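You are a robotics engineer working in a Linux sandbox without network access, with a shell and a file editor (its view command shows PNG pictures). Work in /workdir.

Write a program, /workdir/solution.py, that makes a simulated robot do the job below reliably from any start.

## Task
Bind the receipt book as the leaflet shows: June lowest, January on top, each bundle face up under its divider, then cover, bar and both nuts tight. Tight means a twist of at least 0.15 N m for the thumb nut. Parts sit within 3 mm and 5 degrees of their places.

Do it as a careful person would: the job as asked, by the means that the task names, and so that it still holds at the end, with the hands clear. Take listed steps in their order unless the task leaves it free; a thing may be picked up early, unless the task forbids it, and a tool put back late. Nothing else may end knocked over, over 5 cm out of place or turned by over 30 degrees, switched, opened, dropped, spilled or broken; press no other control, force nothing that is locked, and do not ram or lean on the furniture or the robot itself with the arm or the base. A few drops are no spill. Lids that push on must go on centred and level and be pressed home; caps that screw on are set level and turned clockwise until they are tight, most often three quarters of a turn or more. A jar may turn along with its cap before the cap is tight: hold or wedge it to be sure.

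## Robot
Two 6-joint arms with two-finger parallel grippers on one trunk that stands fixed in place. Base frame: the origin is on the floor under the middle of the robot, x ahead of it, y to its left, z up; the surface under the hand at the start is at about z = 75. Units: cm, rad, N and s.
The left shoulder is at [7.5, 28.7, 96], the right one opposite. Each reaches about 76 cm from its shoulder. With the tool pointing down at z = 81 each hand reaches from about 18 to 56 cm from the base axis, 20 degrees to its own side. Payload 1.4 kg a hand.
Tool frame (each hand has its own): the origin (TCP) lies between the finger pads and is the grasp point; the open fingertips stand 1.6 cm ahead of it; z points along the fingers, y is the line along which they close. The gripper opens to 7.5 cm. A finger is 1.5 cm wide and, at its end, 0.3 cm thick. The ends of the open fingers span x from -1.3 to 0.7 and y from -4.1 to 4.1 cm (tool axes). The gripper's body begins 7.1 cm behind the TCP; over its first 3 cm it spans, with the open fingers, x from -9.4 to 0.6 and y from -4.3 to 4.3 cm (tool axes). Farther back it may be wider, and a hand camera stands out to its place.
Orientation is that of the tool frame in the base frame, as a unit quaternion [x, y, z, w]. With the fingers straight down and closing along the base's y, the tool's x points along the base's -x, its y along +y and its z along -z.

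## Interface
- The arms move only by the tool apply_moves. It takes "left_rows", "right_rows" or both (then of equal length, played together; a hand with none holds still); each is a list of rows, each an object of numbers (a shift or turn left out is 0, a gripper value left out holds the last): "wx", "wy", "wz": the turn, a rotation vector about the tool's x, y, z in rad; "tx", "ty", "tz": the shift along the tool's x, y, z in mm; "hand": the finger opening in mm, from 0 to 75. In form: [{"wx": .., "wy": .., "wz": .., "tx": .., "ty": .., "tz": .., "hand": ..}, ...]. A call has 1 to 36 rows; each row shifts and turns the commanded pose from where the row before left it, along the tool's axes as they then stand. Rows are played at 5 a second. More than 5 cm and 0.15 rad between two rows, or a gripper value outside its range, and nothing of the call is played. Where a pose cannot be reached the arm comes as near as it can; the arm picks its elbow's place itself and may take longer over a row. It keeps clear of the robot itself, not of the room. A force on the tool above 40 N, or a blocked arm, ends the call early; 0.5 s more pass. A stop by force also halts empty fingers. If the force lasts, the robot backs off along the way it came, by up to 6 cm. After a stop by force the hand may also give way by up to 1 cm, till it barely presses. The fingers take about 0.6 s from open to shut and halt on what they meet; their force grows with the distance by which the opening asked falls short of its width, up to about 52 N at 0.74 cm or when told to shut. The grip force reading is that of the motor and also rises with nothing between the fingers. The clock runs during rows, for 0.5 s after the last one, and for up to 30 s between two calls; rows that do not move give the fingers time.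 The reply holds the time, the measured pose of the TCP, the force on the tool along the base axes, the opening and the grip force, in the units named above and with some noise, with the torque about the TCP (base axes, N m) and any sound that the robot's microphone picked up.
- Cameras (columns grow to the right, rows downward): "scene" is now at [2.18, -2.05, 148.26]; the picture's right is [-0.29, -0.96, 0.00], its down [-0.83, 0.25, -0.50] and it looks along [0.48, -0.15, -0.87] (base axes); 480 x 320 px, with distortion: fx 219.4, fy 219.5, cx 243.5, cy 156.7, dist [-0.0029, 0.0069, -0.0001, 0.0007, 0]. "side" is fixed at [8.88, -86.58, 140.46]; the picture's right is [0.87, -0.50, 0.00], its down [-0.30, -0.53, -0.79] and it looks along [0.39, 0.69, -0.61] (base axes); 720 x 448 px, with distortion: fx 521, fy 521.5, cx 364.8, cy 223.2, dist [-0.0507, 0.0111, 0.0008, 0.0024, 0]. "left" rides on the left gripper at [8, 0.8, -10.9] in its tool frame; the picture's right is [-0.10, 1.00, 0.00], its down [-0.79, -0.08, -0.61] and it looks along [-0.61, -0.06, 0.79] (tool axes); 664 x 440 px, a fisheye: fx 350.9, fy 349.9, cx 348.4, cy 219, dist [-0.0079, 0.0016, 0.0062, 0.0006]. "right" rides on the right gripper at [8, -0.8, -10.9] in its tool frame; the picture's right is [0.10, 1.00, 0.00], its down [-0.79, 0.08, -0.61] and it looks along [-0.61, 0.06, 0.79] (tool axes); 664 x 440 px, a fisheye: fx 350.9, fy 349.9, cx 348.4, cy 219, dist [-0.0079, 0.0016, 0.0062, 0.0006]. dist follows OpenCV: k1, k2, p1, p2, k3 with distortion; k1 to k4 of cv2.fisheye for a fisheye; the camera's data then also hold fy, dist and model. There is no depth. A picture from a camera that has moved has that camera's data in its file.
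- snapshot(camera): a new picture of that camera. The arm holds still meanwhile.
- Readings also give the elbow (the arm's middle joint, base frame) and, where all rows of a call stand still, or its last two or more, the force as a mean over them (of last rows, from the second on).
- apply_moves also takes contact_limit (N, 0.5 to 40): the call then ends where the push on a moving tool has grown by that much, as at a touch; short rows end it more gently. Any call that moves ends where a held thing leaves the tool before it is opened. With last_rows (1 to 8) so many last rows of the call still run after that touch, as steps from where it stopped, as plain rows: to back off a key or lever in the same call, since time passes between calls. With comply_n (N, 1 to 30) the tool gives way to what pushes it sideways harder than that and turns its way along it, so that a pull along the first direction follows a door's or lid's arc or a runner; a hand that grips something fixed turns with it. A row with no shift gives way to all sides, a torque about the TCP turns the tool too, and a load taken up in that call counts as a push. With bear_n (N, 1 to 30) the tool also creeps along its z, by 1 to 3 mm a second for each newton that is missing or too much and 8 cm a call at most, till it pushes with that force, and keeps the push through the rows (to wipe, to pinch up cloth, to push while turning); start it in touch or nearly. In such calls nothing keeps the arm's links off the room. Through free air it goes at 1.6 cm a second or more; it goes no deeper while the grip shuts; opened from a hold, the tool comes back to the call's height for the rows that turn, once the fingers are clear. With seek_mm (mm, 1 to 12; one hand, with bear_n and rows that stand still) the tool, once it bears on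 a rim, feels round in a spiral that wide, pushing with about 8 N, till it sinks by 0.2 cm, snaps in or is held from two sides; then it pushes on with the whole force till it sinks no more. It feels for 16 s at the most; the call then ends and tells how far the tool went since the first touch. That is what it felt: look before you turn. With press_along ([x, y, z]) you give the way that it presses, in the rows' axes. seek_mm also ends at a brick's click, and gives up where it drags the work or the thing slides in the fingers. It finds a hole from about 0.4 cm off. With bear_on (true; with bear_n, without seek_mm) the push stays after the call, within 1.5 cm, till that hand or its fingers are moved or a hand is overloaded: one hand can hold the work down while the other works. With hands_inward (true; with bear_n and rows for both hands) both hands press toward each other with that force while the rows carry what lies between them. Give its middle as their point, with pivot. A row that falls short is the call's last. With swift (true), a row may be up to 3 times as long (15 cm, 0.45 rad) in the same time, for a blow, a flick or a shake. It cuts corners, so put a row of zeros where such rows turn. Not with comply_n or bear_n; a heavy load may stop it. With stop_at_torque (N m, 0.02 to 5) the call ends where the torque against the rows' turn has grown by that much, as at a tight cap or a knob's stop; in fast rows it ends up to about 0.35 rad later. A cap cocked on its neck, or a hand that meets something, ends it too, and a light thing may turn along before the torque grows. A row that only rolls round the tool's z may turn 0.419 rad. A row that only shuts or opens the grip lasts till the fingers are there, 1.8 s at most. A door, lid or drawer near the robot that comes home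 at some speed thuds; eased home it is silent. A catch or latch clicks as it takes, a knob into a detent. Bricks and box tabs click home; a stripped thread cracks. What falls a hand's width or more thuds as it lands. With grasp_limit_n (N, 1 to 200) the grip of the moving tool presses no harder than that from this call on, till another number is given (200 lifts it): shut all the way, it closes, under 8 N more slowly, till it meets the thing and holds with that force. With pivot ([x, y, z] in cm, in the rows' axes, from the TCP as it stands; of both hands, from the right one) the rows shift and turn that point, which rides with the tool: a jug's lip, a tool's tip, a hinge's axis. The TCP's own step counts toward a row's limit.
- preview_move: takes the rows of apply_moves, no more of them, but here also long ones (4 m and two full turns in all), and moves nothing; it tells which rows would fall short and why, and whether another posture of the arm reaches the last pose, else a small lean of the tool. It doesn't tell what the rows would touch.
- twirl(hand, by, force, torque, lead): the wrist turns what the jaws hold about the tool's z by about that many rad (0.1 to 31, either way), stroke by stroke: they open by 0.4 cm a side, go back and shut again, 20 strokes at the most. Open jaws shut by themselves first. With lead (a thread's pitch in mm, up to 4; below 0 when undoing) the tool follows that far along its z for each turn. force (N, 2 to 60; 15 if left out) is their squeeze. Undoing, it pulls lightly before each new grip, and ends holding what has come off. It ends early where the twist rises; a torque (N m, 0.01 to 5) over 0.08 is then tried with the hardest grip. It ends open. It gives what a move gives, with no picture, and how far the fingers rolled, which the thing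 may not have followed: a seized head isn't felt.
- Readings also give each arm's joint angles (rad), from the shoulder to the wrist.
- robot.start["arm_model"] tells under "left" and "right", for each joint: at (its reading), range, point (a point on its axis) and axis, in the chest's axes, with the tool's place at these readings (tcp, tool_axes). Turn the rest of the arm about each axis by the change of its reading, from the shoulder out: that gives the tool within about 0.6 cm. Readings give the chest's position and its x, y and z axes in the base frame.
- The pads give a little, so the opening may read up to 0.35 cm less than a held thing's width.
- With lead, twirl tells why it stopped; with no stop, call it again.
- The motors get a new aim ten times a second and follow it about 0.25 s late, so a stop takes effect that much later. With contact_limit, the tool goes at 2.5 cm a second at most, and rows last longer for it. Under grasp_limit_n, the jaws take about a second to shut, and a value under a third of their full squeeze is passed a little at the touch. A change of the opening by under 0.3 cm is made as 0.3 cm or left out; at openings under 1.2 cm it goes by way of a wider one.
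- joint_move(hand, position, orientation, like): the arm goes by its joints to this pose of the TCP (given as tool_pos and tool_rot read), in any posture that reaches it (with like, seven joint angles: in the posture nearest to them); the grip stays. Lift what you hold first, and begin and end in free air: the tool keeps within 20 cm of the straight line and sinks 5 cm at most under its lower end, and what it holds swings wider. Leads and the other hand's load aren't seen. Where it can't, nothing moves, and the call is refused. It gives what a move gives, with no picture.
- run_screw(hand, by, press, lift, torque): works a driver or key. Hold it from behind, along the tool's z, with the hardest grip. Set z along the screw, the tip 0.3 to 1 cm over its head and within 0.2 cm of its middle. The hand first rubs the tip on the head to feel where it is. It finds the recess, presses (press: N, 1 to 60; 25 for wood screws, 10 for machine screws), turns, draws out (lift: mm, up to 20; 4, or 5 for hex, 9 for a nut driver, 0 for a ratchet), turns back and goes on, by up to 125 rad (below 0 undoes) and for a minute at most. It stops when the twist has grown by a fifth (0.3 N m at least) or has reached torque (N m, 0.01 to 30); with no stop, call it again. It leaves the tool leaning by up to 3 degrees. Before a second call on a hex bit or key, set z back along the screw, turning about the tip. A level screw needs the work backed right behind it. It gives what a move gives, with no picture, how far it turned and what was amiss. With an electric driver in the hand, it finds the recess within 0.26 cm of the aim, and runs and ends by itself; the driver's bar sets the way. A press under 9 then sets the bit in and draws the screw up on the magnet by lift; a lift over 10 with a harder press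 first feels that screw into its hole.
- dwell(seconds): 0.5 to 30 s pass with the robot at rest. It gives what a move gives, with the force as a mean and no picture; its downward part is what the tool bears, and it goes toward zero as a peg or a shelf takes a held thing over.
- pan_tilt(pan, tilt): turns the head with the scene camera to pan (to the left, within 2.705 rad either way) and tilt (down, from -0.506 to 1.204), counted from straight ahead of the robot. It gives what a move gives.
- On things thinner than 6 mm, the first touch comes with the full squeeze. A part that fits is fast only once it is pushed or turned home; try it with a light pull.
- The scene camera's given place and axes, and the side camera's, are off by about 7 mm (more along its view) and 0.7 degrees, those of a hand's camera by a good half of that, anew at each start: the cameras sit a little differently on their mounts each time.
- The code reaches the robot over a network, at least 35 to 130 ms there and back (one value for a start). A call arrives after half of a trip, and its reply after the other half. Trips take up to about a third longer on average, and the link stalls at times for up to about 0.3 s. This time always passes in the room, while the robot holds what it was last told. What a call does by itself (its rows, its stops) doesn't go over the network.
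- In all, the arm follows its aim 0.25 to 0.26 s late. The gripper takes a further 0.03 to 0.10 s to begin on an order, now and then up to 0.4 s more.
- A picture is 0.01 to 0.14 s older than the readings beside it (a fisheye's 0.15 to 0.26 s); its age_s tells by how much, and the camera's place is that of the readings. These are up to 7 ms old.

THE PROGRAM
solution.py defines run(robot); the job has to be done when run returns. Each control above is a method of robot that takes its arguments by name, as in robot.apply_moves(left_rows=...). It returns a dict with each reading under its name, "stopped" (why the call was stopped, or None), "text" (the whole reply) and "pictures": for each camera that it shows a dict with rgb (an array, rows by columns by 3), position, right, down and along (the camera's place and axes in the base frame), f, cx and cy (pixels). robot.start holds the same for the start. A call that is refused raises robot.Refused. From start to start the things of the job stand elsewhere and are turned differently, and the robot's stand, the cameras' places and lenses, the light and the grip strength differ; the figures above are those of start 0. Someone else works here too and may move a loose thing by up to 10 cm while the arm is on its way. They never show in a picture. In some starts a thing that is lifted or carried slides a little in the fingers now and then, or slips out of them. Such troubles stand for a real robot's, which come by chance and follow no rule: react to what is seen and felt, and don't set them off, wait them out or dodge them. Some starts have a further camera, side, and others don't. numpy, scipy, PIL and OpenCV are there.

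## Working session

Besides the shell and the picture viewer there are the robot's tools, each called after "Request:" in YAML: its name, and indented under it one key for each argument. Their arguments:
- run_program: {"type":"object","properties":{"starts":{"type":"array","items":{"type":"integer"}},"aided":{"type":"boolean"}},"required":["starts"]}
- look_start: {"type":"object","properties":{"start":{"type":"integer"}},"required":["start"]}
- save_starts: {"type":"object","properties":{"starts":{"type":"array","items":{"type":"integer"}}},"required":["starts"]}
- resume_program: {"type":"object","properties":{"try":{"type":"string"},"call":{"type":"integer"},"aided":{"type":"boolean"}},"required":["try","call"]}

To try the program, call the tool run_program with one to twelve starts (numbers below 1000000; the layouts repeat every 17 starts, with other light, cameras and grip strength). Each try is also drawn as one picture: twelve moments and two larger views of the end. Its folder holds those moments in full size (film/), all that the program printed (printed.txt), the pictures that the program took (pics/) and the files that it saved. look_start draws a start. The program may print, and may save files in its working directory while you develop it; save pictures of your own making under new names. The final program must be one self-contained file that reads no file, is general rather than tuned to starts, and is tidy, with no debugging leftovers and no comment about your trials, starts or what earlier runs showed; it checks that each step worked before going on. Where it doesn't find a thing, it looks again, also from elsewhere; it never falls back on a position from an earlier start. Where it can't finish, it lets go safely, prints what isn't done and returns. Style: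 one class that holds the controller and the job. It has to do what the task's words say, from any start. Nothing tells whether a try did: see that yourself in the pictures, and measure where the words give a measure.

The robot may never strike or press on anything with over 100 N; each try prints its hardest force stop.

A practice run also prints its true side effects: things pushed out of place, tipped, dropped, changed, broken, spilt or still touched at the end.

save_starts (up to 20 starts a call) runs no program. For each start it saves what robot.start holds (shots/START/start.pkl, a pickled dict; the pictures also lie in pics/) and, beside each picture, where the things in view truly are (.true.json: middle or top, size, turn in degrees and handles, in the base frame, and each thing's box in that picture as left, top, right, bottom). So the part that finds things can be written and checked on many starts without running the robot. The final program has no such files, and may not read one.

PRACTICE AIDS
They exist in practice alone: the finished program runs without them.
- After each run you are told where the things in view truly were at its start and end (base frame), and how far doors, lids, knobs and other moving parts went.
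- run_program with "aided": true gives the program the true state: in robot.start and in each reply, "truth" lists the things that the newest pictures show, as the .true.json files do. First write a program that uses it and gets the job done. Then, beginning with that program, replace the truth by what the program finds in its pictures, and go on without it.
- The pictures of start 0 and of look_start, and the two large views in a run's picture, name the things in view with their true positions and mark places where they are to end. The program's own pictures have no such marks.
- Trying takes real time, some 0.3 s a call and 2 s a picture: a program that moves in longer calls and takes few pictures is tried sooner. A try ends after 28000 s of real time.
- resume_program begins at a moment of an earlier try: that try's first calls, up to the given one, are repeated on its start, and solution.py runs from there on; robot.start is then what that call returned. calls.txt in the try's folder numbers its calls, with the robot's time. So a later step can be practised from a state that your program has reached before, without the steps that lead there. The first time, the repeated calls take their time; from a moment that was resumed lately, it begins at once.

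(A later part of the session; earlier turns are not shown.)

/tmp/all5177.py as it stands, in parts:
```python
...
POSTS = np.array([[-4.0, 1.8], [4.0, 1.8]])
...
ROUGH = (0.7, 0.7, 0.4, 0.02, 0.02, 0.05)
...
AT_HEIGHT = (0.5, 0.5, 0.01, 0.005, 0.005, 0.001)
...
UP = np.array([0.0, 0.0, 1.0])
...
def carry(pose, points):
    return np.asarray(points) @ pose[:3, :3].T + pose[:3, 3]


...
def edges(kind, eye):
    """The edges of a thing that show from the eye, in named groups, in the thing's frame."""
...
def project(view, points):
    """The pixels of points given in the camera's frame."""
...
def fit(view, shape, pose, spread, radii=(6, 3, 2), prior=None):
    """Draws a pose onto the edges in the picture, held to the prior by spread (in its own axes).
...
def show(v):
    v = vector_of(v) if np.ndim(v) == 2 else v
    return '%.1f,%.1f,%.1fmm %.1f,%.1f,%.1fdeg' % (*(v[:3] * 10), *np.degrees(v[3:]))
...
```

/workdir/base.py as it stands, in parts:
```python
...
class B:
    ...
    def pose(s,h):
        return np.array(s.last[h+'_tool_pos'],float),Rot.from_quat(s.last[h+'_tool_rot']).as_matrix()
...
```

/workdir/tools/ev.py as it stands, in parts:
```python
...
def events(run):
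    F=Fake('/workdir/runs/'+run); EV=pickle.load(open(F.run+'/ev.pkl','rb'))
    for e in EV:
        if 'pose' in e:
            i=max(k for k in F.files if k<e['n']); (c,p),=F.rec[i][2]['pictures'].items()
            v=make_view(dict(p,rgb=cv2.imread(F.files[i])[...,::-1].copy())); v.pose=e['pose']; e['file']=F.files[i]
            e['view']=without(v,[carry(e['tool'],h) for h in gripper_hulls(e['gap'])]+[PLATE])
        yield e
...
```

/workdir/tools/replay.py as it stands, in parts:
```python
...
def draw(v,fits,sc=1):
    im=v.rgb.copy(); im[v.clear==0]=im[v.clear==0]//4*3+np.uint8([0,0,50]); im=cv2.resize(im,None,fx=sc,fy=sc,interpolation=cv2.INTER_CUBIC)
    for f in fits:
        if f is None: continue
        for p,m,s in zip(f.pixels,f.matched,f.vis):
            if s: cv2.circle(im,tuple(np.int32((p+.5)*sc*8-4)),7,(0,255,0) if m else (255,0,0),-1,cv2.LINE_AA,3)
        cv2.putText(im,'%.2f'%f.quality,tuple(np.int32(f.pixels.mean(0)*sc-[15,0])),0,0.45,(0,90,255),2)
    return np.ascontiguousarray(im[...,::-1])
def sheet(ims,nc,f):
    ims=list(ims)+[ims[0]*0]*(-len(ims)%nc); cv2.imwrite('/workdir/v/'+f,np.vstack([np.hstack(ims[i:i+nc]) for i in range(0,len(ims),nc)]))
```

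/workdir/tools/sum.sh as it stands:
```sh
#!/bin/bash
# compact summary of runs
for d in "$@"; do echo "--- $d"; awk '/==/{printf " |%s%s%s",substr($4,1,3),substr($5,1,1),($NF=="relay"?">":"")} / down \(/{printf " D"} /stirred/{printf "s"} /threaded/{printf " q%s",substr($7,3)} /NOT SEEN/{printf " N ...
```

View /workdir/start0/pics/000_side.png

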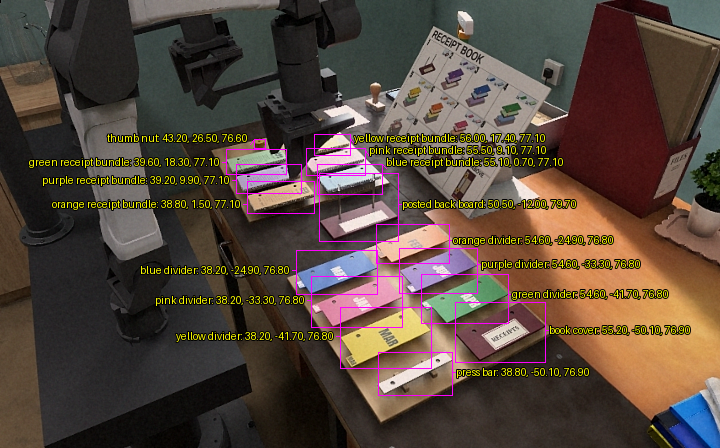

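```bash
cd /workdir/runs && ../tools/sum.sh 015_* | cut -c1-900; cat ../tools/w6.py; sed -n '/== far nut/,$p' 015_start19/log.txt | head -90 | cut -c1-200
```

```text
--- 015_start11
 |Junb D q71 <[85 SLIP> se |Jund D q68 |Mayb Dss Dss D q58 |Mayd D q73 |Aprb Dss Dss D q75 |Aprd D q80 |Marb> |Marb D q71 |Mard <[397 SLIP> se |Mard D q45 <[433 March divider is not on both posts> |Mard Dss q40 <[479 March divider is not on both posts> |Mard Ds q40 <[528 March divider is not on both posts> |Mard Ds q45 <[573 March divider is not on both posts> |Mard Dss Dss D q40 <[649 March divider is not on both posts> |Mard D q45 <[697 March divider is not on both posts> END877]
--- 015_start17
 |Junb D q75 |Jund D q62 |Mayb> |Mayb Dss Dss D q75 |Mayd D q75 |Aprb> |Aprb D q67 |Aprd D q72 |Marb> |Marb D q80 |Mard D q78 |Febb D q62 |Febd D q80 |Janb> |Janb D q83 |Jand D q72 |covr D q82 se |barr D q60 se |farn> |farn Ds |turftttttttt <[794 fingers missed the far nut> |turfttttttt <[856 fingers missed the far nut> |turf IF NS NS NS END1424]
--- 015_start19
 |Junb D q65 |Jund D q75 |Mayb D q70 |Mayd D q80 |Aprb> |Aprb D q79 |Aprd D q70 |Marb D q75 |Mard D q72 |Febb D q75 |Febd D q75 |Janb D q62 |Jand D q72 se |covr D q82 se |barr D q70 se |farn D |turftttttttttttttttttt!t!t se |nean Dss Dss Dss Dss Dss Dss Dss <[913 near nut did not go onto the posts> |nean Dss D |turnttttttttttttttttttt!t!t |turf!t END1742] |turftttt
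--- 015_start25
 |Junb D q67 |Jund Ds q70 |Mayb D q75 |Mayd D q80 |Aprb D q67 |Aprd D q77 |Marb D q65 |Mard D q78 |Febb D q70 |Febd D q78 |Janb D q82 |Jand Dss D q71 se |covr D q83 se |barr |barr <[613 fingers missed the bar> se |barr <[633 fingers missed the bar> se |barr |barr <[656 fingers missed the bar> se |barr <[676 fingers missed the bar> se |barr> |barr D q75 se |farn <[768 SLIP> se |farn D |turftttt!tttttttttt!tttttt!t!t se |nean <[988 SLIP> se |nean Dss Dss Dss Dss Dss D |turntttttttttttttttttt!tt!t!t |turf!t END1942] |turftttt
--- 015_start3
 |Junb <[71 SLIP> se |Junb> |Junb IF se |Junb D q75 |Jund D q80 |Mayb> |Mayb D q79 |Mayd D q81 |Aprb> <[306 SLIP> se |Aprb D q68 |Aprd D q80 |Marb> |Marb D q82 |Mard D q90 |Febb D q71 |Febd D q75 |Janb> IF se |Janb D q71 |Jand D q75 se |covr D q79 se |barr D q75 se |farn> <[764 SLIP> se |farn> |farn Ds |turftttttttttttttttttt!t!t se |nean D |turnttttttttttttttttttttttt <[1195 near nut does not get tight> |turnttttttttttttttttttttttt <[1371 near nut does not get tight> |turnttttttttttttttttttttttt <[1547 near nut does not get tight> |turnttttttttttttttttttttttt <[1723 near nut does not get tight> |turn IF NS END= TypeError: cannot unpack non-iterable types.SimpleNamespace object
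--- 015_start30
 |Junb D q71 |Jund D q72 |Mayb D q75 |Mayd D q81 |Aprb D q82 |Aprd D q81 |Marb D q79 |Mard D q86 |Febb Dss Dss D q71 |Febd D q78 |Janb D q81 |Jand D q78 se |covr D q79 se |barr D q75 se |farn D |turfttttttt <[731 SLIP> |turfttttttttttt!t!t se |nean NS NS NS END1406]
from ev import *
np.set_printoptions(precision=3)
def jac(arm,a):
    P=read_pose(arm,a+1e-4*np.eye(7,6,-1)); Jv=(P[1:,:3,3]-P[0,:3,3])/1e-4/100
    Jw=Rotation.from_matrix(P[1:,:3,:3]@P[0,:3,:3].T).as_rotvec()/1e-4
    return Jv,Jw
for run in ('015_start19','015_start17','015_start30','015_start25','015_start3'):
    F=Fake('/workdir/runs/'+run); side='left' if run.endswith('25') else 'right'; arm=make_arm(F.start,side)
    C=arm.command; D=[];T=[];N=[]
    for n,(k,kw,e) in enumerate(F.rec,1):
        if k!='apply_moves' or side+'_rows' not in kw: continue
        for r in kw[side+'_rows']: C=C@pose_of([r.get(a,0)/10 for a in('tx','ty','tz')]+[r.get(a,0) for a in('wx','wy','wz')])
        a=np.array(e[side+'_joint angles'])[JOINTS]; P=read_pose(arm,a); P[:3,3]=e[side+'_tool_pos']
        up=e['stopped'] or any('out of reach' in x for x in e)
        if up: C=P
        if n<600: continue
        a=solve_angles(arm,P,a,read_pose,-.01)[0]; q=solve_angles(arm,C,a,read_pose,-.01)[0]; Jv,Jw=jac(arm,a)
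        D.append(q-a); T.append(-(Jv@e[side+'_force']+Jw@e[side+'_ft_torque'])); N.append((up,e[side+'_force'][2]))
    D,T,N=np.diff(D,axis=0),np.diff(T,axis=0),np.array(N,object); ok=np.array([not u for u in N[1:,0]])&(abs(np.diff(N[:,1].astype(float)))>4)
    D,T=D[ok],T[ok]
    print(run,ok.sum(),'K',(T*T).sum(0)/(T*D).sum(0),'r',[round(np.corrcoef(T[:,j],D[:,j])[0,1],2).item() for j in range(6)],'tau',T.std(0))
st=pickle.load(open(sorted(glob.glob('/workdir/runs/015_start17/state/*'))[-1],'rb')); b=Binder.__new__(Binder); vars(b).update(st)
for run,ns in (('015_start17',(867,870,873,876)),('015_start30',(849,852,855,858))):
  for n in ns:
    v=view_at(run,n); top,seat=b.top_of_book()
    gs=detect(v,'barred',looked_at(v,top.pose[2,3]),20,0.07*np.arange(-45,45),12)
    Tc=v.truth['cover']; g=min(gs,key=lambda g:apart(g.pose,Tc)); f=fit(v,'barred',g.pose,LOOSE,(9,5,3,2))
    print(n,[k for k,x in enumerate(gs) if x is g],show(inv(Tc)@g.pose),'|',show(inv(Tc)@f.pose),'q %.2f w %.2f seen %.2f'%(f.quality,f.worst,f.seen),[round(float(s[2]),1) for s in f.shares],likeness(v,f.pose,'cover'),likeness(v,f.pose,'board'))
[598 743] == far nut left lean 16 
[601 748]    book left top q 0.83 w 0.50 posts q 0.75 w 0.69 top-in-book -0.8,0.4,70.8mm 0.2,0.2,-0.0deg | 417.9,-63.7,757.2mm 0.0,0.0,0.8deg
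[604 752]    inspect True 0.7,1.1,2.4mm 0.0,0.0,-0.0deg
[612 764]    shut 2.46 9.2
[616 770]    held 5.6,-0.0,1.6mm -0.0,-0.0,-0.0deg gap 2.46 q 0.90 w 0.88
[616 770]    tip q 0.62 -1.1,-0.2,-0.0mm -0.0,-0.0,0.0deg
[622 775]    hover (0.00 0.00) -0.4,-0.3,4.3mm 0.1,0.0,-33.3deg F [-0.1 -0.8 -0.1] true -2.5,0.0,6.0mm 0.0,0.0,-35.0deg
[623 778]    down (0.00 0.00) 0.9,-0.3,-9.6mm -0.3,-0.3,-33.0deg F [ 2.7 -2.2  1.3] 
[624 779] == turn far nut right lean 12 1.05 -1.05
[628 787]    inspect True 1.7,2.5,0.0mm 0.0,0.0,-0.0deg
[632 796]    open 1.1,-0.5,1.5mm -0.0,-0.2,60.2deg [2.9 1.7 0.7] [-0.03  0.01 -0.03] 4.3 
[633 797]    shut 2.3 50.8
[634 799]    pressed -0.0,1.6,0.1mm -0.4,-0.8,60.0deg [-0.7 -0.6 12.2] [-0.12  0.39  0.04] 2.3 
[636 805]    turned 0.1,-2.2,-0.4mm -0.7,-2.0,-58.9deg [-0.4  0.1 10.2] [-0.42  0.27  0.02] 2.3 [([40.9, -5.2, 83.0], -90.0, 0), ([45.0, -5.2, 84.2], 116.0, 0)]
[640 813]    open -0.2,0.6,-0.7mm 0.2,0.1,60.2deg [0.4 0.9 0.3] [ 0.   -0.02  0.  ] 4.28 
[641 814]    shut 2.37 50.8
[642 815]    pressed -0.4,1.1,-1.5mm -0.2,-0.6,59.9deg [ 0.6  0.1 12.7] [-0.02  0.28  0.  ] 2.37 
[643 821]    turned 0.4,-1.3,-1.8mm -0.3,-1.3,-58.7deg [-1.1  0.   7.7] [-0.44  0.1   0.02] 2.37 
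[647 829]    open 1.0,-0.4,0.3mm 0.0,-0.1,60.3deg [2.2 0.9 0.5] [-0.04  0.02 -0.02] 4.26 
[648 830]    shut 2.38 50.6
[649 832]    pressed -0.6,0.7,-2.1mm -0.1,-0.2,59.9deg [ 1.4  0.9 10.1] [0.   0.29 0.04] 2.38 
[650 838]    turned -0.2,-1.1,-2.8mm -0.2,-1.4,-58.9deg [-0.5  0.4  8.2] [-0.39  0.21  0.03] 2.38 
[654 846]    open -0.2,0.1,-1.1mm 0.0,-0.0,60.4deg [-0.2  0.7  0.3] [-0.01 -0.02  0.  ] 4.27 
[655 847]    shut 2.3 51.4
[656 848]    pressed -0.8,0.3,-1.8mm -0.4,-0.6,60.0deg [1.8 0.6 9. ] [-0.06  0.48  0.04] 2.3 
[658 854]    turned -0.1,-0.6,-2.8mm -0.3,-1.3,-58.8deg [-1.2  0.   7.4] [-0.52  0.16  0.04] 2.3 [([41.1, -5.2, 83.0], -90.0, 0), ([45.1, -5.2, 84.2], 117.0, 0)]
[662 863]    open 0.6,-0.6,-0.0mm 0.0,0.2,60.6deg [-2.5 -1.7 -0.1] [ 0.   -0.04 -0.04] 4.3 
[663 864]    shut 2.37 51.2
[664 865]    pressed -0.5,0.3,-0.4mm -0.3,-0.6,59.8deg [ 0.   0.1 10.9] [-0.06  0.41  0.01] 2.37 
[665 871]    turned 0.1,-0.9,-1.2mm -0.4,-1.4,-59.0deg [-3.7 -1.5  8.8] [-0.41 -0.03  0.04] 2.37 
[669 879]    open 0.1,0.6,-0.1mm -0.3,-0.0,60.3deg [ 1.1  0.  -0.3] [0.02 0.06 0.04] 4.26 
[670 881]    shut 2.38 51.1
[671 882]    pressed 0.2,0.3,-0.8mm -0.5,-0.3,59.6deg [ 1.5  0.9 10.1] [-0.04  0.38  0.07] 2.38 
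[672 888]    turned 0.7,-1.2,-1.8mm 0.1,-1.2,-59.2deg [-2.1 -0.2  7.6] [-0.27  0.02  0.01] 2.38 
[676 896]    open -0.0,-0.0,-0.6mm 0.0,0.1,60.2deg [1.3 0.2 0.2] [ 0.02 -0.01 -0.01] 4.28 
[677 897]    shut 2.3 51.1
[678 899]    pressed -0.1,0.4,-1.5mm -0.4,-0.5,60.2deg [ 0.7 -1.3 10.8] [-0.01  0.37  0.04] 2.31 
[680 905]    turned 0.5,-0.6,-2.1mm -0.3,-1.2,-59.1deg [-0.8  0.   7.5] [-0.41  0.22  0.03] 2.3 [([41.1, -5.2, 83.0], -90.0, 0), ([45.1, -5.1, 84.1], 118.0, 0)]
[684 913]    open 0.0,-0.8,0.4mm -0.2,-0.2,60.1deg [0.7 0.6 0.3] [-0.04 -0.01 -0.01] 4.3 
[685 914]    shut 2.37 50.7
[686 915]    pressed 0.1,0.6,-0.8mm -0.4,-0.5,60.0deg [ 0.8 -0.2 11.7] [-0.08  0.31  0.01] 2.37 
[687 921]    turned 0.8,-1.3,-1.1mm -0.5,-1.4,-59.2deg [-1.2 -0.8  8.9] [-0.39  0.12  0.04] 2.37 
[691 929]    open 0.4,-0.1,-0.9mm 0.2,0.2,60.3deg [ 2.4  0.8 -0.4] [ 0.   -0.02  0.03] 4.26 
[692 930]    shut 2.38 50.5
[693 932]    pressed -0.0,0.8,-2.4mm -0.4,-0.4,60.0deg [1.1 0.5 9.9] [0.03 0.28 0.04] 2.38 
[694 938]    turned 0.8,-0.8,-2.6mm -0.2,-1.2,-59.4deg [ 0.  -0.6  8.8] [-0.15 -0.06 -0.01] 2.38 
[698 946]    open 0.1,0.2,-0.3mm 0.0,-0.2,60.2deg [ 1.1  0.2 -0.3] [-0.01 -0.02 -0.01] 4.28 
[699 947]    shut 2.31 50.5
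[700 948]    pressed 0.3,0.5,-1.1mm -0.4,-0.6,60.1deg [ 0.2  1.7 10. ] [0.01 0.33 0.02] 2.31 
[702 954]    turned 0.8,-1.0,-1.7mm -0.3,-1.5,-59.1deg [-1.4 -1.   7.1] [-0.44  0.18  0.02] 2.31 [([41.1, -5.2, 83.0], -90.0, 0), ([45.1, -5.1, 84.0], 118.0, 0)]
[706 962]    open -0.2,-0.1,-0.5mm 0.0,0.1,60.1deg [-1.1 -0.9  0.4] [-0.03  0.   -0.04] 4.31 
[707 963]    shut 2.37 50.9
[708 965]    pressed 0.2,0.7,-0.9mm -0.7,-0.6,60.3deg [0.7 0.2 9.5] [-0.15  0.46  0.  ] 2.37 
[709 971]    turned 0.7,-0.2,-1.7mm -0.4,-1.3,-59.0deg [-1.9 -1.5  8.4] [-0.18  0.    0.02] 2.37 
[713 979]    open 0.5,-0.0,0.0mm 0.2,0.2,60.2deg [ 1.7  1.5 -0.5] [-0.01 -0.02  0.  ] 4.26 
[714 980]    shut 2.38 51.0
[715 981]    pressed 0.3,0.0,-0.3mm -0.6,-0.8,60.0deg [ 1.8  0.3 10.5] [-0.04  0.52 -0.01] 2.39 
[716 987]    turned 0.7,0.0,-1.5mm -0.2,-1.3,-58.7deg [-2.2  0.1  8.3] [-0.31  0.01  0.  ] 2.38 
[720 995]    open 0.7,0.1,-0.1mm -0.2,0.2,60.3deg [-1.4 -0.1 -0.2] [-0.01  0.    0.02] 4.28 
[721 996]    shut 2.31 51.1
[722 998]    pressed 0.3,-0.2,-0.9mm -0.5,-0.6,60.0deg [ 1.3 -0.6 11.5] [0.01 0.3  0.06] 2.31 
[724 1004]    turned 0.8,-0.0,-1.5mm -0.1,-1.3,-58.9deg [-0.1  0.   9.8] [-0.41  0.24  0.03] 2.31 [([41.1, -5.0, 82.9], -90.0, 0), ([45.1, -5.1, 83.9], 118.0, 0)]
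[728 1012]    open 0.1,0.3,-1.0mm 0.2,-0.0,60.3deg [-0.6  0.9  0.1] [-0.01  0.03  0.01] 4.31 
[729 1013]    shut 2.37 51.4
[730 1015]    pressed 0.9,0.8,-1.5mm -0.4,-0.7,60.0deg [ 1.8  1.4 11.8] [-0.09  0.48  0.05] 2.37 
[731 1022]    turned 1.4,-1.4,-2.1mm -0.2,-1.5,-59.0deg [-1.7 -0.7  7.4] [-0.4   0.1   0.04] 2.35 
[735 1029]    open -0.1,-0.9,-0.6mm -0.0,-0.1,59.8deg [-0.9 -0.5 -0.3] [-0.02 -0.01 -0.03] 4.24 
[736 1030]    shut 2.38 50.7
[737 1032]    pressed -0.2,-0.2,-0.9mm -0.5,-0.4,60.4deg [ 1.2  1.2 10.9] [-0.03  0.42  0.01] 2.39 
[738 1038]    turned 0.7,-0.1,-1.8mm -0.2,-1.1,-58.7deg [-2.5 -2.1  7.6] [-0.21 -0.06  0.05] 2.39 
[742 1046]    open 0.8,0.6,-0.0mm -0.1,-0.1,60.6deg [ 0.7 -0.2  0.4] [-0.01  0.01 -0.01] 4.28 
[743 1047]    shut 2.32 51.0
[744 1049]    pressed 1.1,0.8,-0.7mm -0.3,-0.9,60.2deg [ 1.4 -0.6 11. ] [0.11 0.28 0.09] 2.34 
[746 1055]    turned 1.8,-1.3,-1.3mm -0.2,-1.4,-58.8deg [-0.5 -0.9  8.1] [-0.4   0.25  0.09] 2.32 [([41.2, -4.9, 82.9], -90.0, 1), ([45.1, -5.1, 83.8], 120.0, 0)]
[750 1063]    open 0.5,-0.7,-0.3mm 0.2,-0.0,60.1deg [2.4 0.3 0.3] [ 0.01  0.01 -0.02] 4.33 
[751 1064]    shut 2.35 51.2
[752 1065]    pressed 0.2,0.3,-1.7mm -0.5,-0.8,59.9deg [ 0.9  1.5 10.7] [-0.12  0.47 -0.03] 2.37 
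[753 1073]    turned 1.3,0.3,-2.4mm -0.2,-1.3,-58.7deg [-1.3 -0.5  7.5] [-0.22 -0.03  0.05] 2.31 
[757 1081]    open 0.2,-0.7,-0.6mm -0.1,0.1,60.2deg [-3.3 -1.5 -0.4] [-0.01  0.03 -0.04] 4.31 
[758 1082]    shut 2.37 50.7
[759 1083]    pressed 0.7,0.9,-1.3mm -0.5,-1.1,60.1deg [-0.2 -1.6 11.4] [-0.07  0.35  0.03] 2.38 
[760 1089]    turned 1.4,-0.5,-1.8mm -0.1,-1.4,-58.6deg [-2.7 -0.3  7.6] [-0.41  0.07  0.1 ] 2.37 
[764 1097]    open 0.6,0.4,-0.4mm 0.0,-0.1,60.3deg [-0.5  0.5  0.5] [-0.02 -0.02 -0.02] 4.27 
[765 1098]    shut 2.38 50.9
[766 1100]    pressed 0.9,1.2,-1.1mm -0.3,-0.9,60.1deg [ 0.6  0.7 11.1] [-0.01  0.42  0.03] 2.38 
[767 1102]   ! apply_moves stopped in row 7 (right hand): the torque grew by the amount asked; the commanded pose is now the measured one [('stopped in row 7 (right hand)', 'the torque grew by the amo
[768 1102]    turned 1.6,1.4,-0.8mm -0.3,-1.4,44.7deg [ 0.5 -0.2  0.6] [ 0.06  0.18 -0.03] 2.39 [([41.2, -4.9, 82.8], -90.0, 1), ([45.1, -5.0, 83.8], -124.0, 0)]
[772 1107]    open -0.9,0.1,-1.9mm -0.0,0.2,17.2deg [-0.5 -0.7 -0.5] [0.   0.02 0.01] 4.28 
[773 1108]    shut 2.35 50.9
[774 1110]    pressed -0.9,0.1,-2.1mm -0.2,-0.8,17.1deg [-3.1 -2.  15.8] [ 0.11 -0.03  0.04] 2.34 
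```

```bash
cd /workdir/runs && sed -n '/== near nut/,/== turn near/p' 015_start19/log.txt | cut -c1-150 | head -64; echo; sed -n '/== near nut/,/== turn near/p' 015_start25/log.txt | cut -c1-150 | grep -v stirred | head -40
```

```text
[784 1122] == near nut left lean 12 
[787 1126]    inspect True -4.4,-0.3,4.2mm 0.0,0.0,-0.0deg
[795 1138]    shut 2.35 14.6
[799 1145]    held 0.1,0.3,5.7mm -0.0,0.0,-0.0deg gap 2.35 q 0.71 w 0.50
[799 1145]    tip q 0.62 0.2,-0.5,0.0mm 0.0,0.0,0.0deg
[805 1150]    hover (0.00 0.00) -0.1,0.5,2.8mm -0.1,-0.1,-0.8deg F [-0.1  0.3 -0.3] true 80.2,-0.2,-13.0mm 0.0,0.0,-35.0deg
[806 1152]    down (0.00 0.00) 0.7,0.9,1.7mm -0.4,-0.4,-0.7deg F [-0.8  0.   7.1] 
[808 1153]    held 1.9,0.1,4.0mm -0.0,0.0,-0.0deg gap 2.35 q 0.81 w 0.75
[809 1156]    stirred (0.00 0.00) 1.7,-0.3,0.8mm -0.5,-0.5,-0.9deg F [0.1 0.7 3. ] 
[810 1159]    stirred (0.00 0.00) 2.0,-0.4,0.7mm -0.5,-0.2,-0.8deg F [1.2 0.  3.3] 
[813 1162]    held 1.9,0.1,4.0mm -0.0,-0.0,-0.0deg gap 2.35 q 0.73 w 0.50
[823 1171]    hover (0.09 0.00) 1.4,0.1,4.2mm -0.1,0.0,-0.9deg F [ 0.4 -0.5 -0.3] true 80.2,-0.2,-13.0mm 0.0,0.0,-35.0deg
[824 1173]    down (0.09 0.00) 0.7,0.2,0.5mm -0.3,-0.2,-0.9deg F [-0.5  0.6  5. ] 
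[826 1174]    held 2.4,0.1,3.5mm -0.0,-0.0,0.0deg gap 2.35 q 0.67 w 0.42
[827 1176]    stirred (0.09 0.00) 1.0,0.2,-0.1mm -0.4,-0.4,-0.9deg F [-1.1  1.1  3.4] 
[828 1180]    stirred (0.09 0.00) 1.1,-0.1,0.4mm -0.3,-0.3,-1.0deg F [-0.7  0.1  1.1] 
[831 1182]    held 2.5,0.2,3.5mm 0.0,-0.0,0.0deg gap 2.35 q 0.67 w 0.50
[837 1187]    hover (-0.09 0.00) -0.5,0.3,4.9mm -0.1,-0.1,-0.6deg F [-0.3 -0.4 -0.3] true 79.2,-0.2,-13.0mm 0.0,0.0,-35.0deg
[838 1190]    down (-0.09 0.00) -0.8,-0.7,-0.2mm -0.4,-0.5,-0.8deg F [0.5 0.1 5.4] 
[840 1191]    held 2.2,0.2,3.7mm -0.0,-0.0,-0.0deg gap 2.35 q 0.74 w 0.50
[841 1193]    stirred (-0.09 0.00) -0.6,-0.3,0.3mm -0.4,-0.3,-0.8deg F [-1.5  1.4  2. ] 
[842 1197]    stirred (-0.09 0.00) -0.4,-0.6,0.7mm -0.4,-0.2,-0.9deg F [ 0.6 -0.6  3.4] 
[845 1199]    held 2.3,0.0,3.7mm -0.0,-0.1,-0.0deg gap 2.35 q 0.68 w 0.62
[851 1204]    hover (0.00 0.09) 0.3,1.3,4.0mm 0.1,0.0,-0.9deg F [0.6 0.  0. ] true 79.2,-0.2,-13.0mm 0.0,0.0,-35.0deg
[852 1206]    down (0.00 0.09) 0.1,0.8,0.1mm -0.1,-0.3,-0.6deg F [ 0.1 -0.9  4.8] 
[854 1207]    held 2.2,0.2,3.7mm -0.0,-0.1,0.0deg gap 2.35 q 0.74 w 0.50
[855 1210]    stirred (0.00 0.09) -0.1,0.7,-0.0mm -0.3,-0.5,-0.9deg F [-0.1  0.5  3.5] 
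[856 1213]    stirred (0.00 0.09) 0.1,0.6,-0.0mm -0.4,-0.4,-1.0deg F [0.7 0.6 4.4] 
[859 1216]    held 2.4,0.1,3.7mm -0.0,-0.1,-0.0deg gap 2.35 q 0.72 w 0.62
[873 1229]    hover (0.00 -0.09) -0.9,-0.4,2.7mm 0.0,0.0,-0.7deg F [ 0.2 -0.9 -0.1] true 79.2,-0.2,-13.0mm 0.0,0.0,-35.0deg
[874 1231]    down (0.00 -0.09) -0.1,-1.6,0.3mm -0.2,-0.2,-0.7deg F [ 0.5 -0.2  3.8] 
[876 1232]    held 2.6,0.1,3.4mm -0.0,-0.1,0.0deg gap 2.35 q 0.70 w 0.50
[877 1234]    stirred (0.00 -0.09) 0.3,-1.6,0.0mm -0.2,-0.3,-0.8deg F [-0.3  2.   0.9] 
[878 1238]    stirred (0.00 -0.09) 0.6,-1.6,0.2mm -0.3,-0.2,-0.7deg F [ 1.  -0.1  3. ] 
[881 1240]    held 2.7,0.1,3.4mm 0.0,-0.1,0.0deg gap 2.35 q 0.74 w 0.50
[887 1246]    hover (0.18 0.00) 1.6,0.3,3.7mm 0.0,-0.0,-0.5deg F [-0.7 -0.2 -0.7] true 79.2,-0.2,-13.0mm 0.0,0.0,-35.0deg
[888 1248]    down (0.18 0.00) 2.3,-0.4,-0.5mm -0.1,-0.3,-0.9deg F [ 0.6 -1.2  5.3] 
[890 1249]    held 2.1,0.1,3.9mm 0.0,-0.1,0.0deg gap 2.35 q 0.73 w 0.42
[891 1251]    stirred (0.18 0.00) 1.9,-0.0,-0.0mm -0.3,-0.3,-0.9deg F [-0.3  1.   2.9] 
[892 1255]    stirred (0.18 0.00) 1.8,-0.3,0.3mm -0.2,-0.2,-1.1deg F [0.6 1.  3.7] 
[895 1257]    held 2.1,0.4,3.9mm 0.0,-0.1,0.0deg gap 2.35 q 0.71 w 0.42
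[905 1266]    hover (-0.18 0.00) -1.6,0.0,5.3mm -0.1,0.0,-0.7deg F [-0.4  0.7  0.6] true 79.2,-0.2,-13.0mm 0.0,0.0,-35.0deg
[906 1268]    down (-0.18 0.00) -2.3,-0.3,-0.3mm -0.1,0.0,-0.8deg F [-0.7  0.5  5.6] 
[908 1269]    held 1.8,0.4,4.1mm 0.0,-0.1,0.0deg gap 2.35 q 0.78 w 0.42
[909 1272]    stirred (-0.18 0.00) -2.5,0.0,0.1mm -0.3,-0.3,-0.9deg F [0.1 0.8 3.3] 
[910 1275]    stirred (-0.18 0.00) -2.1,-0.1,0.2mm -0.2,-0.2,-0.9deg F [ 0.  -0.7  4.3] 
[913 1278]    held 2.0,0.4,4.1mm 0.0,-0.1,0.0deg gap 2.35 q 0.79 w 0.58
[913 1278] TROUBLE the near nut did not go onto the posts
[918 1285]    held 1.9,0.3,4.1mm 0.0,-0.1,0.0deg gap 2.35 q 0.81 w 0.50
[928 1297] == near nut left lean 12 
[931 1301]    book left top q 0.69 w 0.00 posts q 0.81 w 0.81 top-in-book 0.3,0.9,69.5mm 0.4,0.2,-0.1deg | 418.0,-61.1,757.5mm 0.0,0.0,0.3deg
[934 1306]    inspect True 1.1,0.2,0.0mm 0.0,0.0,-0.0deg
[942 1318]    shut 2.37 11.0
[946 1324]    held 0.0,0.0,-0.8mm 0.0,-0.0,-0.0deg gap 2.37 q 0.65 w 0.50
[946 1324]    tip q 0.75 -0.1,0.3,-0.0mm -0.0,-0.0,-0.0deg
[952 1330]    hover (0.00 0.00) -0.6,0.4,2.6mm 0.2,0.2,-0.4deg F [-1.   0.6 -0.1] true 79.2,-0.2,-13.0mm 0.0,0.0,-35.0deg
[953 1332]    down (0.00 0.00) 0.6,0.0,-1.4mm -0.2,-0.1,-0.3deg F [ 1.3 -1.7  4.3] 
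[955 1333]    held -1.5,0.2,0.5mm 0.0,0.0,0.0deg gap 2.37 q 0.77 w 0.62
[956 1336]    stirred (0.00 0.00) -1.8,-0.3,-0.5mm -0.3,-0.0,-0.5deg F [-2.3  2.1  1.8] 
[957 1340]    stirred (0.00 0.00) -1.2,-0.1,-0.3mm -0.2,-0.0,-0.4deg F [-0.1  1.3  3.8] 
[960 1342]    held -1.4,0.1,0.5mm 0.0,0.0,0.0deg gap 2.37 q 0.82 w 0.67
[970 1351]    hover (0.09 0.00) 1.4,-0.1,4.0mm -0.1,-0.2,-0.3deg F [-0.4  0.1 -1.2] true 79.2,0.8,-13.0mm 0.0,0.0,-35.0deg
[971 1353]    down (0.09 0.00) 0.5,0.5,-8.8mm 0.2,-0.1,-0.1deg F [-0.6  1.5  1.4] 
[972 1354] == turn near nut right lean 12 1.05 -1.05

[975 1375] == near nut left lean 12 
[978 1379]    inspect True 1.6,-0.5,2.1mm 0.0,0.0,-0.0deg
[986 1389]    shut 2.44 13.2
[988 1392]   ! apply_moves stopped in row 5 (left hand): the held thing left the tool; the commanded pose is now the measured one [('stopped in row 5 
[988 1392] TROUBLE the left hand was stopped: stopped in row 5 (left hand): the held thing left the tool; the commanded pose is now the measured one
[994 1399]    searched near nut 329.3,389.3,779.2mm 0.1,-0.1,0.0deg
[994 1399] == near nut left lean 12 
[997 1403]    book left top q 0.79 w 0.25 posts q 0.75 w 0.75 top-in-book 1.8,1.9,68.9mm -0.1,0.5,-0.3deg | 411.6,37.0,757.3mm 0.0,-0.0,-2.6deg
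[1000 1407]    inspect True 3.8,0.8,-5.2mm 0.0,0.0,-0.0deg
[1008 1419]    shut 2.34 15.1
[1012 1425]    held 4.2,0.2,1.6mm -0.0,-0.0,-0.0deg gap 2.34 q 0.65 w 0.38
[1012 1425]    tip q 0.75 -0.1,0.6,-0.0mm -0.0,-0.0,-0.0deg
[1026 1438]    hover (0.00 0.00) 0.8,-0.7,5.6mm -0.1,-0.4,2.5deg F [-0.1 -0.4  0.4] true -2.4,-1.9,7.0mm 0.0,0.0,-16.0deg
[1027 1441]    down (0.00 0.00) -0.3,-1.0,-1.4mm -0.2,-0.3,2.7deg F [ 0.2 -1.   5.8] 
[1029 1442]    held 3.0,0.3,3.0mm -0.0,-0.1,-0.0deg gap 2.34 q 0.91 w 0.83
[1034 1450]    held 3.0,0.3,3.0mm -0.0,-0.1,-0.0deg gap 2.34 q 0.76 w 0.62
[1040 1455]    hover (0.09 0.00) 1.2,0.3,3.9mm -0.0,-0.1,2.8deg F [ 0.  -1.3 -0.4] true -1.4,-1.9,4.0mm 0.0,0.0,-15.0deg
[1041 1457]    down (0.09 0.00) 1.6,0.8,-0.4mm -0.2,-0.2,2.6deg F [-1.5  0.8  7.6] 
[1043 1458]    held 2.6,0.4,3.3mm -0.1,-0.2,-0.0deg gap 2.34 q 0.85 w 0.75
[1048 1466]    held 2.6,0.4,3.3mm -0.1,-0.2,-0.0deg gap 2.34 q 0.79 w 0.75
[1062 1479]    hover (-0.09 0.00) -0.9,-0.6,4.6mm 0.1,0.1,2.4deg F [-0.7  0.7 -0.8] true -2.4,-1.9,5.0mm 0.0,0.0,-15.0deg
[1063 1482]    down (-0.09 0.00) -1.1,-0.1,0.3mm 0.0,-0.2,2.6deg F [-1.  -0.5  6.5] 
[1065 1482]    held 3.0,0.4,3.0mm -0.1,-0.3,-0.0deg gap 2.34 q 0.81 w 0.75
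[1070 1490]    held 2.9,0.3,3.0mm -0.1,-0.3,-0.0deg gap 2.34 q 0.91 w 0.83
[1076 1495]    hover (0.00 0.09) 0.0,0.6,4.9mm -0.2,-0.2,2.5deg F [-0.4  1.1  0.3] true -1.4,-0.9,5.0mm 0.0,0.0,-15.0deg
[1077 1498]    down (0.00 0.09) 0.2,0.7,-0.2mm -0.1,-0.3,2.6deg F [-1.2  0.1  7.4] 
[1079 1498]    held 2.7,0.4,3.2mm -0.1,-0.3,-0.0deg gap 2.34 q 0.85 w 0.75
[1084 1507]    held 2.7,0.3,3.2mm -0.1,-0.4,-0.0deg gap 2.34 q 0.76 w 0.50
[1090 1512]    hover (0.00 -0.09) -0.2,-1.4,4.1mm 0.1,-0.2,2.4deg F [-0.1 -0.1 -0.2] true -3.3,-3.0,4.0mm 0.0,0.0,-16.0deg
[1091 1514]    down (0.00 -0.09) -0.4,-0.1,0.0mm -0.1,0.0,2.5deg F [-1.   0.   5.5] 
[1093 1515]    held 2.8,0.3,3.2mm -0.2,-0.4,-0.0deg gap 2.34 q 0.81 w 0.75
[1098 1523]    held 2.7,0.3,3.2mm -0.2,-0.4,-0.0deg gap 2.34 q 0.79 w 0.75
[1108 1532]    hover (0.18 0.00) 2.3,0.4,4.4mm -0.0,-0.1,2.6deg F [ 0.6  0.3 -0.2] true -0.4,-0.8,4.0mm 0.0,0.0,-16.0deg
[1109 1534]    down (0.18 0.00) 2.2,0.5,-7.7mm 0.1,-0.1,2.8deg F [0.7 0.3 1.6] 
[1110 1535] == turn near nut left lean 12 1.2000000000000002 -0.8999999999999999
```

```bash
cd /workdir/tools && head -19 w6.py > w6a.py && python w6a.py; cat replay.py | head -40; cat w4.py
```

```text
"""replay a run's replies offline: G,W = load(run)"""
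import sys,os,pickle,glob,cv2,numpy as np
def code():
    G={'__name__':'sol'}
    t=''.join(open('/workdir/src/%s.py'%f).read() for f in('a_core','b_map','c_job','d_job','dev','hooks')); p='/tmp/all%d.py'%os.getpid(); open(p,'w').write(t); exec(compile(t,p,'exec'),G)
    return G
class Fake:
    class Refused(Exception): pass
    def __init__(s,run):
        s.run=run; s.start,s.rec=pickle.load(open(run+'/rec.pkl','rb')); s.i=0
        fs=sorted(glob.glob(run+'/pics/*.png'),key=lambda f:int(os.path.basename(f).split('_')[0]))
        idx=[i for i,r in enumerate(s.rec) if r[0]=='snapshot']; s.files=dict(zip(idx,fs[-len(idx):]))
        for c,p in s.start.get('pictures',{}).items():
            im=cv2.imread(run+'/pics/000_%s.png'%c)
            if im is not None: p['rgb']=im[...,::-1].copy()
    def __getattr__(s,k):
        def call(**kw):
            while s.rec[s.i][0]!=k:
                if k!='snapshot':
                    if k=='preview_move': return {'stopped':None,'text':'every row is in reach','every row is in reach':''}
                    return s.lastmove
                s.i+=1
            d=dict(s.rec[s.i][2]); s.i+=1; d.setdefault('text','')
            d['pictures']={c:dict(p,rgb=cv2.imread(s.files[s.i-1])[...,::-1].copy()) for c,p in d['pictures'].items()}
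            if k=='apply_moves': s.lastmove=d
            return d
        return call
def load(run):
    G=code(); G['LOG']=sys.stdout; G['W']=G['Wrap'](Fake('/workdir/runs/'+run)); G['checkpoint']=lambda *a:None
    return G,G['W']
def draw(v,fits,sc=1):
    im=v.rgb.copy(); im[v.clear==0]=im[v.clear==0]//4*3+np.uint8([0,0,50]); im=cv2.resize(im,None,fx=sc,fy=sc,interpolation=cv2.INTER_CUBIC)
    for f in fits:
        if f is None: continue
        for p,m,s in zip(f.pixels,f.matched,f.vis):
            if s: cv2.circle(im,tuple(np.int32((p+.5)*sc*8-4)),7,(0,255,0) if m else (255,0,0),-1,cv2.LINE_AA,3)
        cv2.putText(im,'%.2f'%f.quality,tuple(np.int32(f.pixels.mean(0)*sc-[15,0])),0,0.45,(0,90,255),2)
    return np.ascontiguousarray(im[...,::-1])
def sheet(ims,nc,f):
    ims=list(ims)+[ims[0]*0]*(-len(ims)%nc); cv2.imwrite('/workdir/v/'+f,np.vstack([np.hstack(ims[i:i+nc]) for i in range(0,len(ims),nc)]))
from ev import *
ims=[]
def crop(v,f,P):
    c=project(v,carry(inv(v.pose),[P[:3,3]-.6*UP]))[0]; r=40
    im=draw(v,[f] if f else [],3); im=cv2.copyMakeBorder(im,200,200,200,200,0); x,y=np.int32(c*3)+200
    return im[y-3*r:y+3*r,x-3*r:x+3*r].copy()
for run,ns in (('014_start2',[598,601,612,734,738,741,744,747,762,768,779,798,807,863]),('014_start24',[568,574,585,610,619,835]),('014_start1',[642,646,668,679,698,707])):
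    for n in ns:
        v=view_at(run,n)
        if 'nut' not in v.truth: print(n,'no truth'); continue
        st=pickle.load(open(sorted(glob.glob('/workdir/runs/%s/state/*far_nut*'%run))[0],'rb'))
        Tb=v.truth.get('board',conv(Fake('/workdir/runs/'+run).start['truth'])['board'])
        P=at(*(st['things']['board'].pose-Tb)[:2,3])@level(v.truth['nut']); P=at(*P[:3,3])
        poses=[g.pose for g in detect(v,'nut',P,2,[0.],3)]+[P]; out=[]; best=None
        for sh in ('nut','upturned nut'):
            f=max([fit(v,sh,p,ROUGH,r) for p in poses for r in ((6,3,2),(12,6,3,2))],key=lambda f:f.quality-.01*f.strain)
            out.append('%s q%.2f w%.2f z%.2f'%(sh[:3],f.quality,f.worst,f.pose[2,3]-P[2,3]))
            if not best or f.quality>best.quality: best=f
        print(run,n,out); im=crop(v,best,P)
        if im.shape[:2]==(240,240): cv2.putText(im,'%d %s'%(n,best.shape[:3]),(2,14),0,.5,(255,255,0),1); ims.append(im)
sheet(ims,7,'a.png')
```

```bash
cd /workdir/tools && head -20 w6.py > w6a.py && python w6a.py; cat > x1.py <<'E'
from ev import *
ims=[]
def crop(v,fs,P,r=55,sc=3):
    c=project(v,carry(inv(v.pose),[P[:3,3]-1.0*UP]))[0]
    im=draw(v,fs,sc); im=cv2.copyMakeBorder(im,400,400,400,400,0); x,y=np.int32(c*sc)+400
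    return im[y-sc*r:y+sc*r,x-sc*r:x+sc*r].copy()
for run,ns in (('015_start25',[1012,1029,1034,1043]),('015_start19',[616,799,826,955])):
    for e in events(run):
        if e['ev']=='held' and e['n'] in ns:
            v=e['view']; P=e['tool']@inv(e['grip']); f=fit(v,'nut',P,AT_HEIGHT)
            im=crop(v,[f],P); cv2.putText(im,'%s %d'%(run[-2:],e['n']),(2,14),0,.5,(255,255,0),1); ims.append(im)
sheet(ims,4,'a.png')
E
python x1.py
```

```text
(no output)
```

View /workdir/v/a.png

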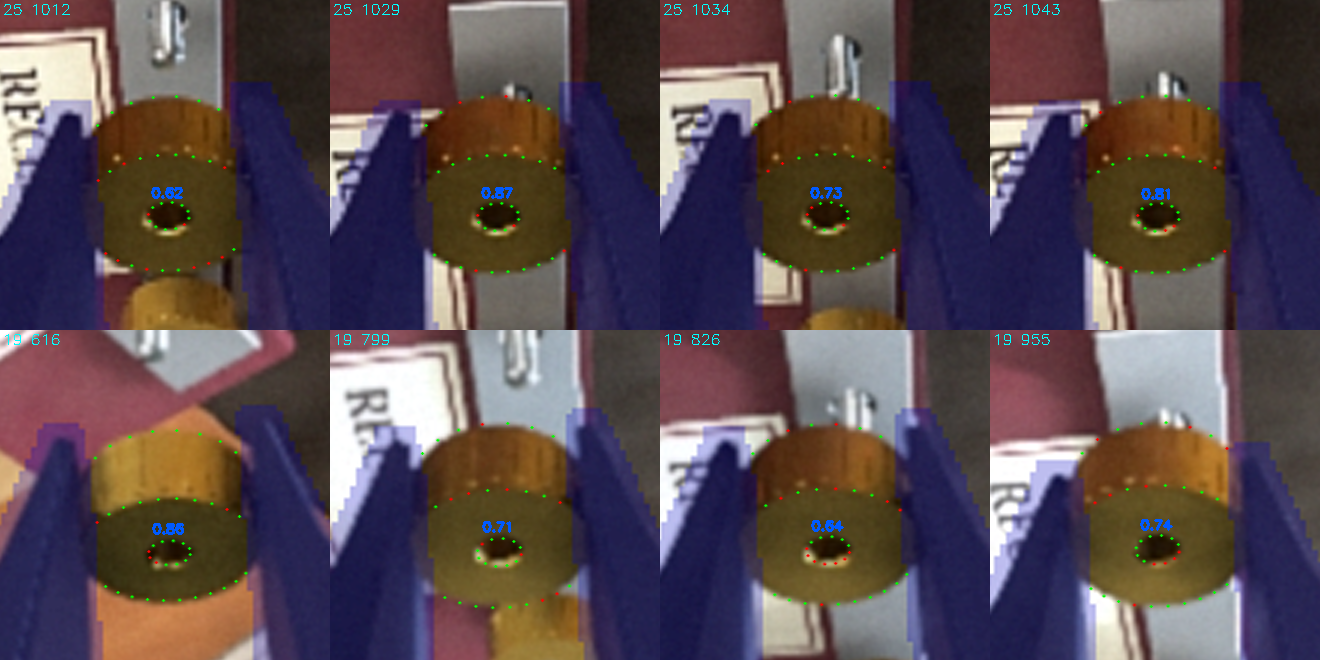

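```bash
cd /workdir/tools && head -21 w6.py > w6a.py && python w6a.py; cat > x2.py <<'E'
from ev import *
ims=[]
def crop(v,fs,p,r=26,sc=4):
    c=project(v,carry(inv(v.pose),[p]))[0]
    im=draw(v,fs,sc); im=cv2.copyMakeBorder(im,400,400,400,400,0); x,y=np.int32(c*sc)+400
    return im[y-sc*r:y+sc*r,x-sc*r*3//4:x+sc*r*3//4].copy()
for run in ('015_start25','015_start19','015_start3','015_start17','015_start30'):
    for e in events(run):
        if e['ev']=='book' and len(e['stack'])>=14:
            v=e['view']; B=e['book']; k=1 if len(e['stack'])==14 else 0
            g=np.vstack([g for _,g in edges('posts',carry(inv(B),v.pose[:3,3]))[2*k:2*k+1]])
            px=project(v,carry(inv(v.pose)@B,g[:,:3])); f=Record(pixels=px,matched=np.ones(len(px)),vis=np.ones(len(px)),quality=0)
            f.pixels=np.r_[px,[[3000,3000]]]
            im=crop(v,[f],carry(B,[*POSTS[k],7.9])); cv2.putText(im,'%s %d'%(run[-2:],e['n']),(2,14),0,.5,(255,255,0),1); ims.append(im)
            print(run,e['n'],e['side'],k,show(inv(B)@e['top']))
sheet(ims,8,'a.png')
E
python x2.py
```

```text
015_start19 90 K [697.368 102.225  64.758  11.824 228.357   8.913] r [0.16, 0.98, 0.95, 0.84, 0.31, 0.82] tau [0.366 4.365 2.27  0.646 0.159 0.144]
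015_start17 34 K [273.381  96.729  95.44   34.46   27.405   9.161] r [0.72, 0.94, 0.76, 0.51, 0.54, 0.85] tau [0.868 3.418 1.647 0.674 0.168 0.172]
015_start30 46 K [265.54  135.064  83.485 -62.472  19.243   8.233] r [0.73, 0.84, 0.88, -0.23, 0.8, 0.9] tau [0.882 3.771 2.182 0.605 0.257 0.178]
015_start25 103 K [  241.465   107.053    68.187    10.898 -3052.489     8.982] r [0.39, 0.97, 0.96, 0.65, 0.05, 0.83] tau [0.425 4.515 2.483 0.47  0.145 0.133]
015_start3 227 K [1182.266   94.765  105.754   16.836  165.774    7.379] r [0.12, 0.98, 0.83, 0.56, 0.27, 0.61] tau [0.372 3.925 2.103 0.409 0.146 0.08 ]
015_start25 748 right 1 -0.9,-0.4,71.5mm 0.3,0.3,0.2deg
015_start25 755 left 1 -0.4,0.4,71.1mm 0.2,0.2,-0.7deg
015_start25 776 left 1 -0.7,0.5,71.6mm 0.1,0.1,-0.7deg
015_start25 997 left 0 1.8,1.9,68.9mm -0.1,0.5,-0.3deg
015_start19 594 right 1 -0.8,0.6,70.7mm -0.0,0.5,-0.1deg
015_start19 601 left 1 -0.8,0.4,70.8mm 0.2,0.2,-0.0deg
015_start19 931 left 0 0.3,0.9,69.5mm 0.4,0.2,-0.1deg
015_start3 747 right 1 0.1,-0.3,70.6mm 0.3,-0.2,0.1deg
015_start3 805 right 1 0.4,-0.2,70.1mm 0.4,-0.2,-0.0deg
015_start3 992 left 0 -0.5,1.3,68.9mm 1.0,0.2,-0.1deg
015_start17 673 right 1 0.3,0.7,70.9mm 0.3,0.3,-0.0deg
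015_start30 635 right 1 -0.5,-1.1,70.3mm 0.8,0.0,0.0deg
015_start30 642 left 1 -0.1,-1.0,70.5mm 0.9,0.2,0.2deg
```

View /workdir/v/a.png

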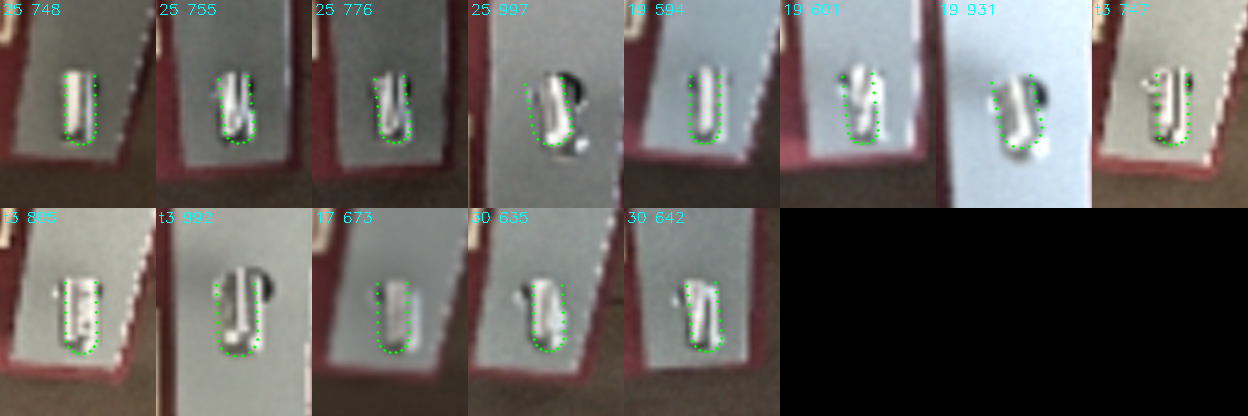

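```bash
cd /workdir && cp -r src bak/src_ctx6a
cd tools && cat > x3.py <<'E'
from ev import *
ims=[]
for run in ('015_start25','015_start19','015_start3','015_start17','015_start30','014_start1','014_start2','014_start24','014_start8'):
    for e in events(run):
        if e['ev']=='book' and len(e['stack'])>=14:
            v=e['view']; f=fit(v,'barred',e['top'],ROUGH)
            print(run,e['n'],len(e['stack']),'q%.2f'%f.quality,[round(float(s[2]/max(s[1],.01)),1) for s in f.shares])
            if len(e['stack'])==15 and len(ims)<4: ims.append(draw(v,[f]))
sheet(ims,2,'a.png')
E
python x3.py
```

```text
015_start25 748 14 q0.92 [1.0, 0.9, 0.7, 0.7, 1.0, 1.0, 1.0, 1.0]
015_start25 755 14 q0.95 [1.0, 1.0, 0.9, 0.7, 1.0, 1.0, 1.0, 1.0]
015_start25 776 14 q0.94 [1.0, 0.9, 0.9, 0.7, 1.0, 1.0, 1.0, 1.0]
015_start25 997 15 q0.79 [1.0, 1.0, 0.7, 0.7, 1.0, 0.8, 0.2, 0.8]
015_start19 594 14 q0.88 [1.0, 0.7, 0.6, 0.7, 1.0, 1.0, 1.0, 1.0]
015_start19 601 14 q0.83 [1.0, 0.7, 0.7, 0.8, 0.5, 1.0, 1.0, 0.8]
015_start19 931 15 q0.67 [1.0, 0.8, 0.7, 0.7, 0.8, 0.7, 0.0, 0.7]
015_start3 747 14 q0.75 [1.0, 0.9, 0.9, 0.9, 0.0, 1.0, 0.2, 1.0]
015_start3 805 14 q0.73 [1.0, 0.9, 0.9, 0.8, 0.0, 1.0, 0.2, 1.0]
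015_start3 992 15 q0.70 [1.0, 0.8, 0.6, 0.7, 1.0, 0.8, 0.0, 0.8]
015_start17 673 14 q0.90 [1.0, 0.8, 0.6, 0.9, 1.0, 1.0, 1.0, 1.0]
015_start30 635 14 q0.91 [1.0, 0.9, 0.7, 0.8, 1.0, 0.9, 1.0, 1.0]
015_start30 642 14 q0.89 [1.0, 0.8, 0.6, 0.7, 1.0, 1.0, 1.0, 1.0]
014_start1 639 14 q0.90 [1.0, 1.0, 0.9, 0.7, 0.8, 1.0, 1.0, 1.0]
014_start2 594 14 q0.91 [1.0, 1.0, 0.6, 0.6, 1.0, 1.0, 1.0, 1.0]
014_start2 765 14 q0.82 [1.0, 1.0, 0.7, 0.6, 0.2, 1.0, 1.0, 1.0]
014_start24 564 14 q0.83 [0.8, 0.5, 1.0, 0.5, 1.0, 1.0, 0.8, 1.0]
014_start24 571 14 q0.84 [0.7, 0.5, 0.9, 0.7, 1.0, 1.0, 1.0, 1.0]
```

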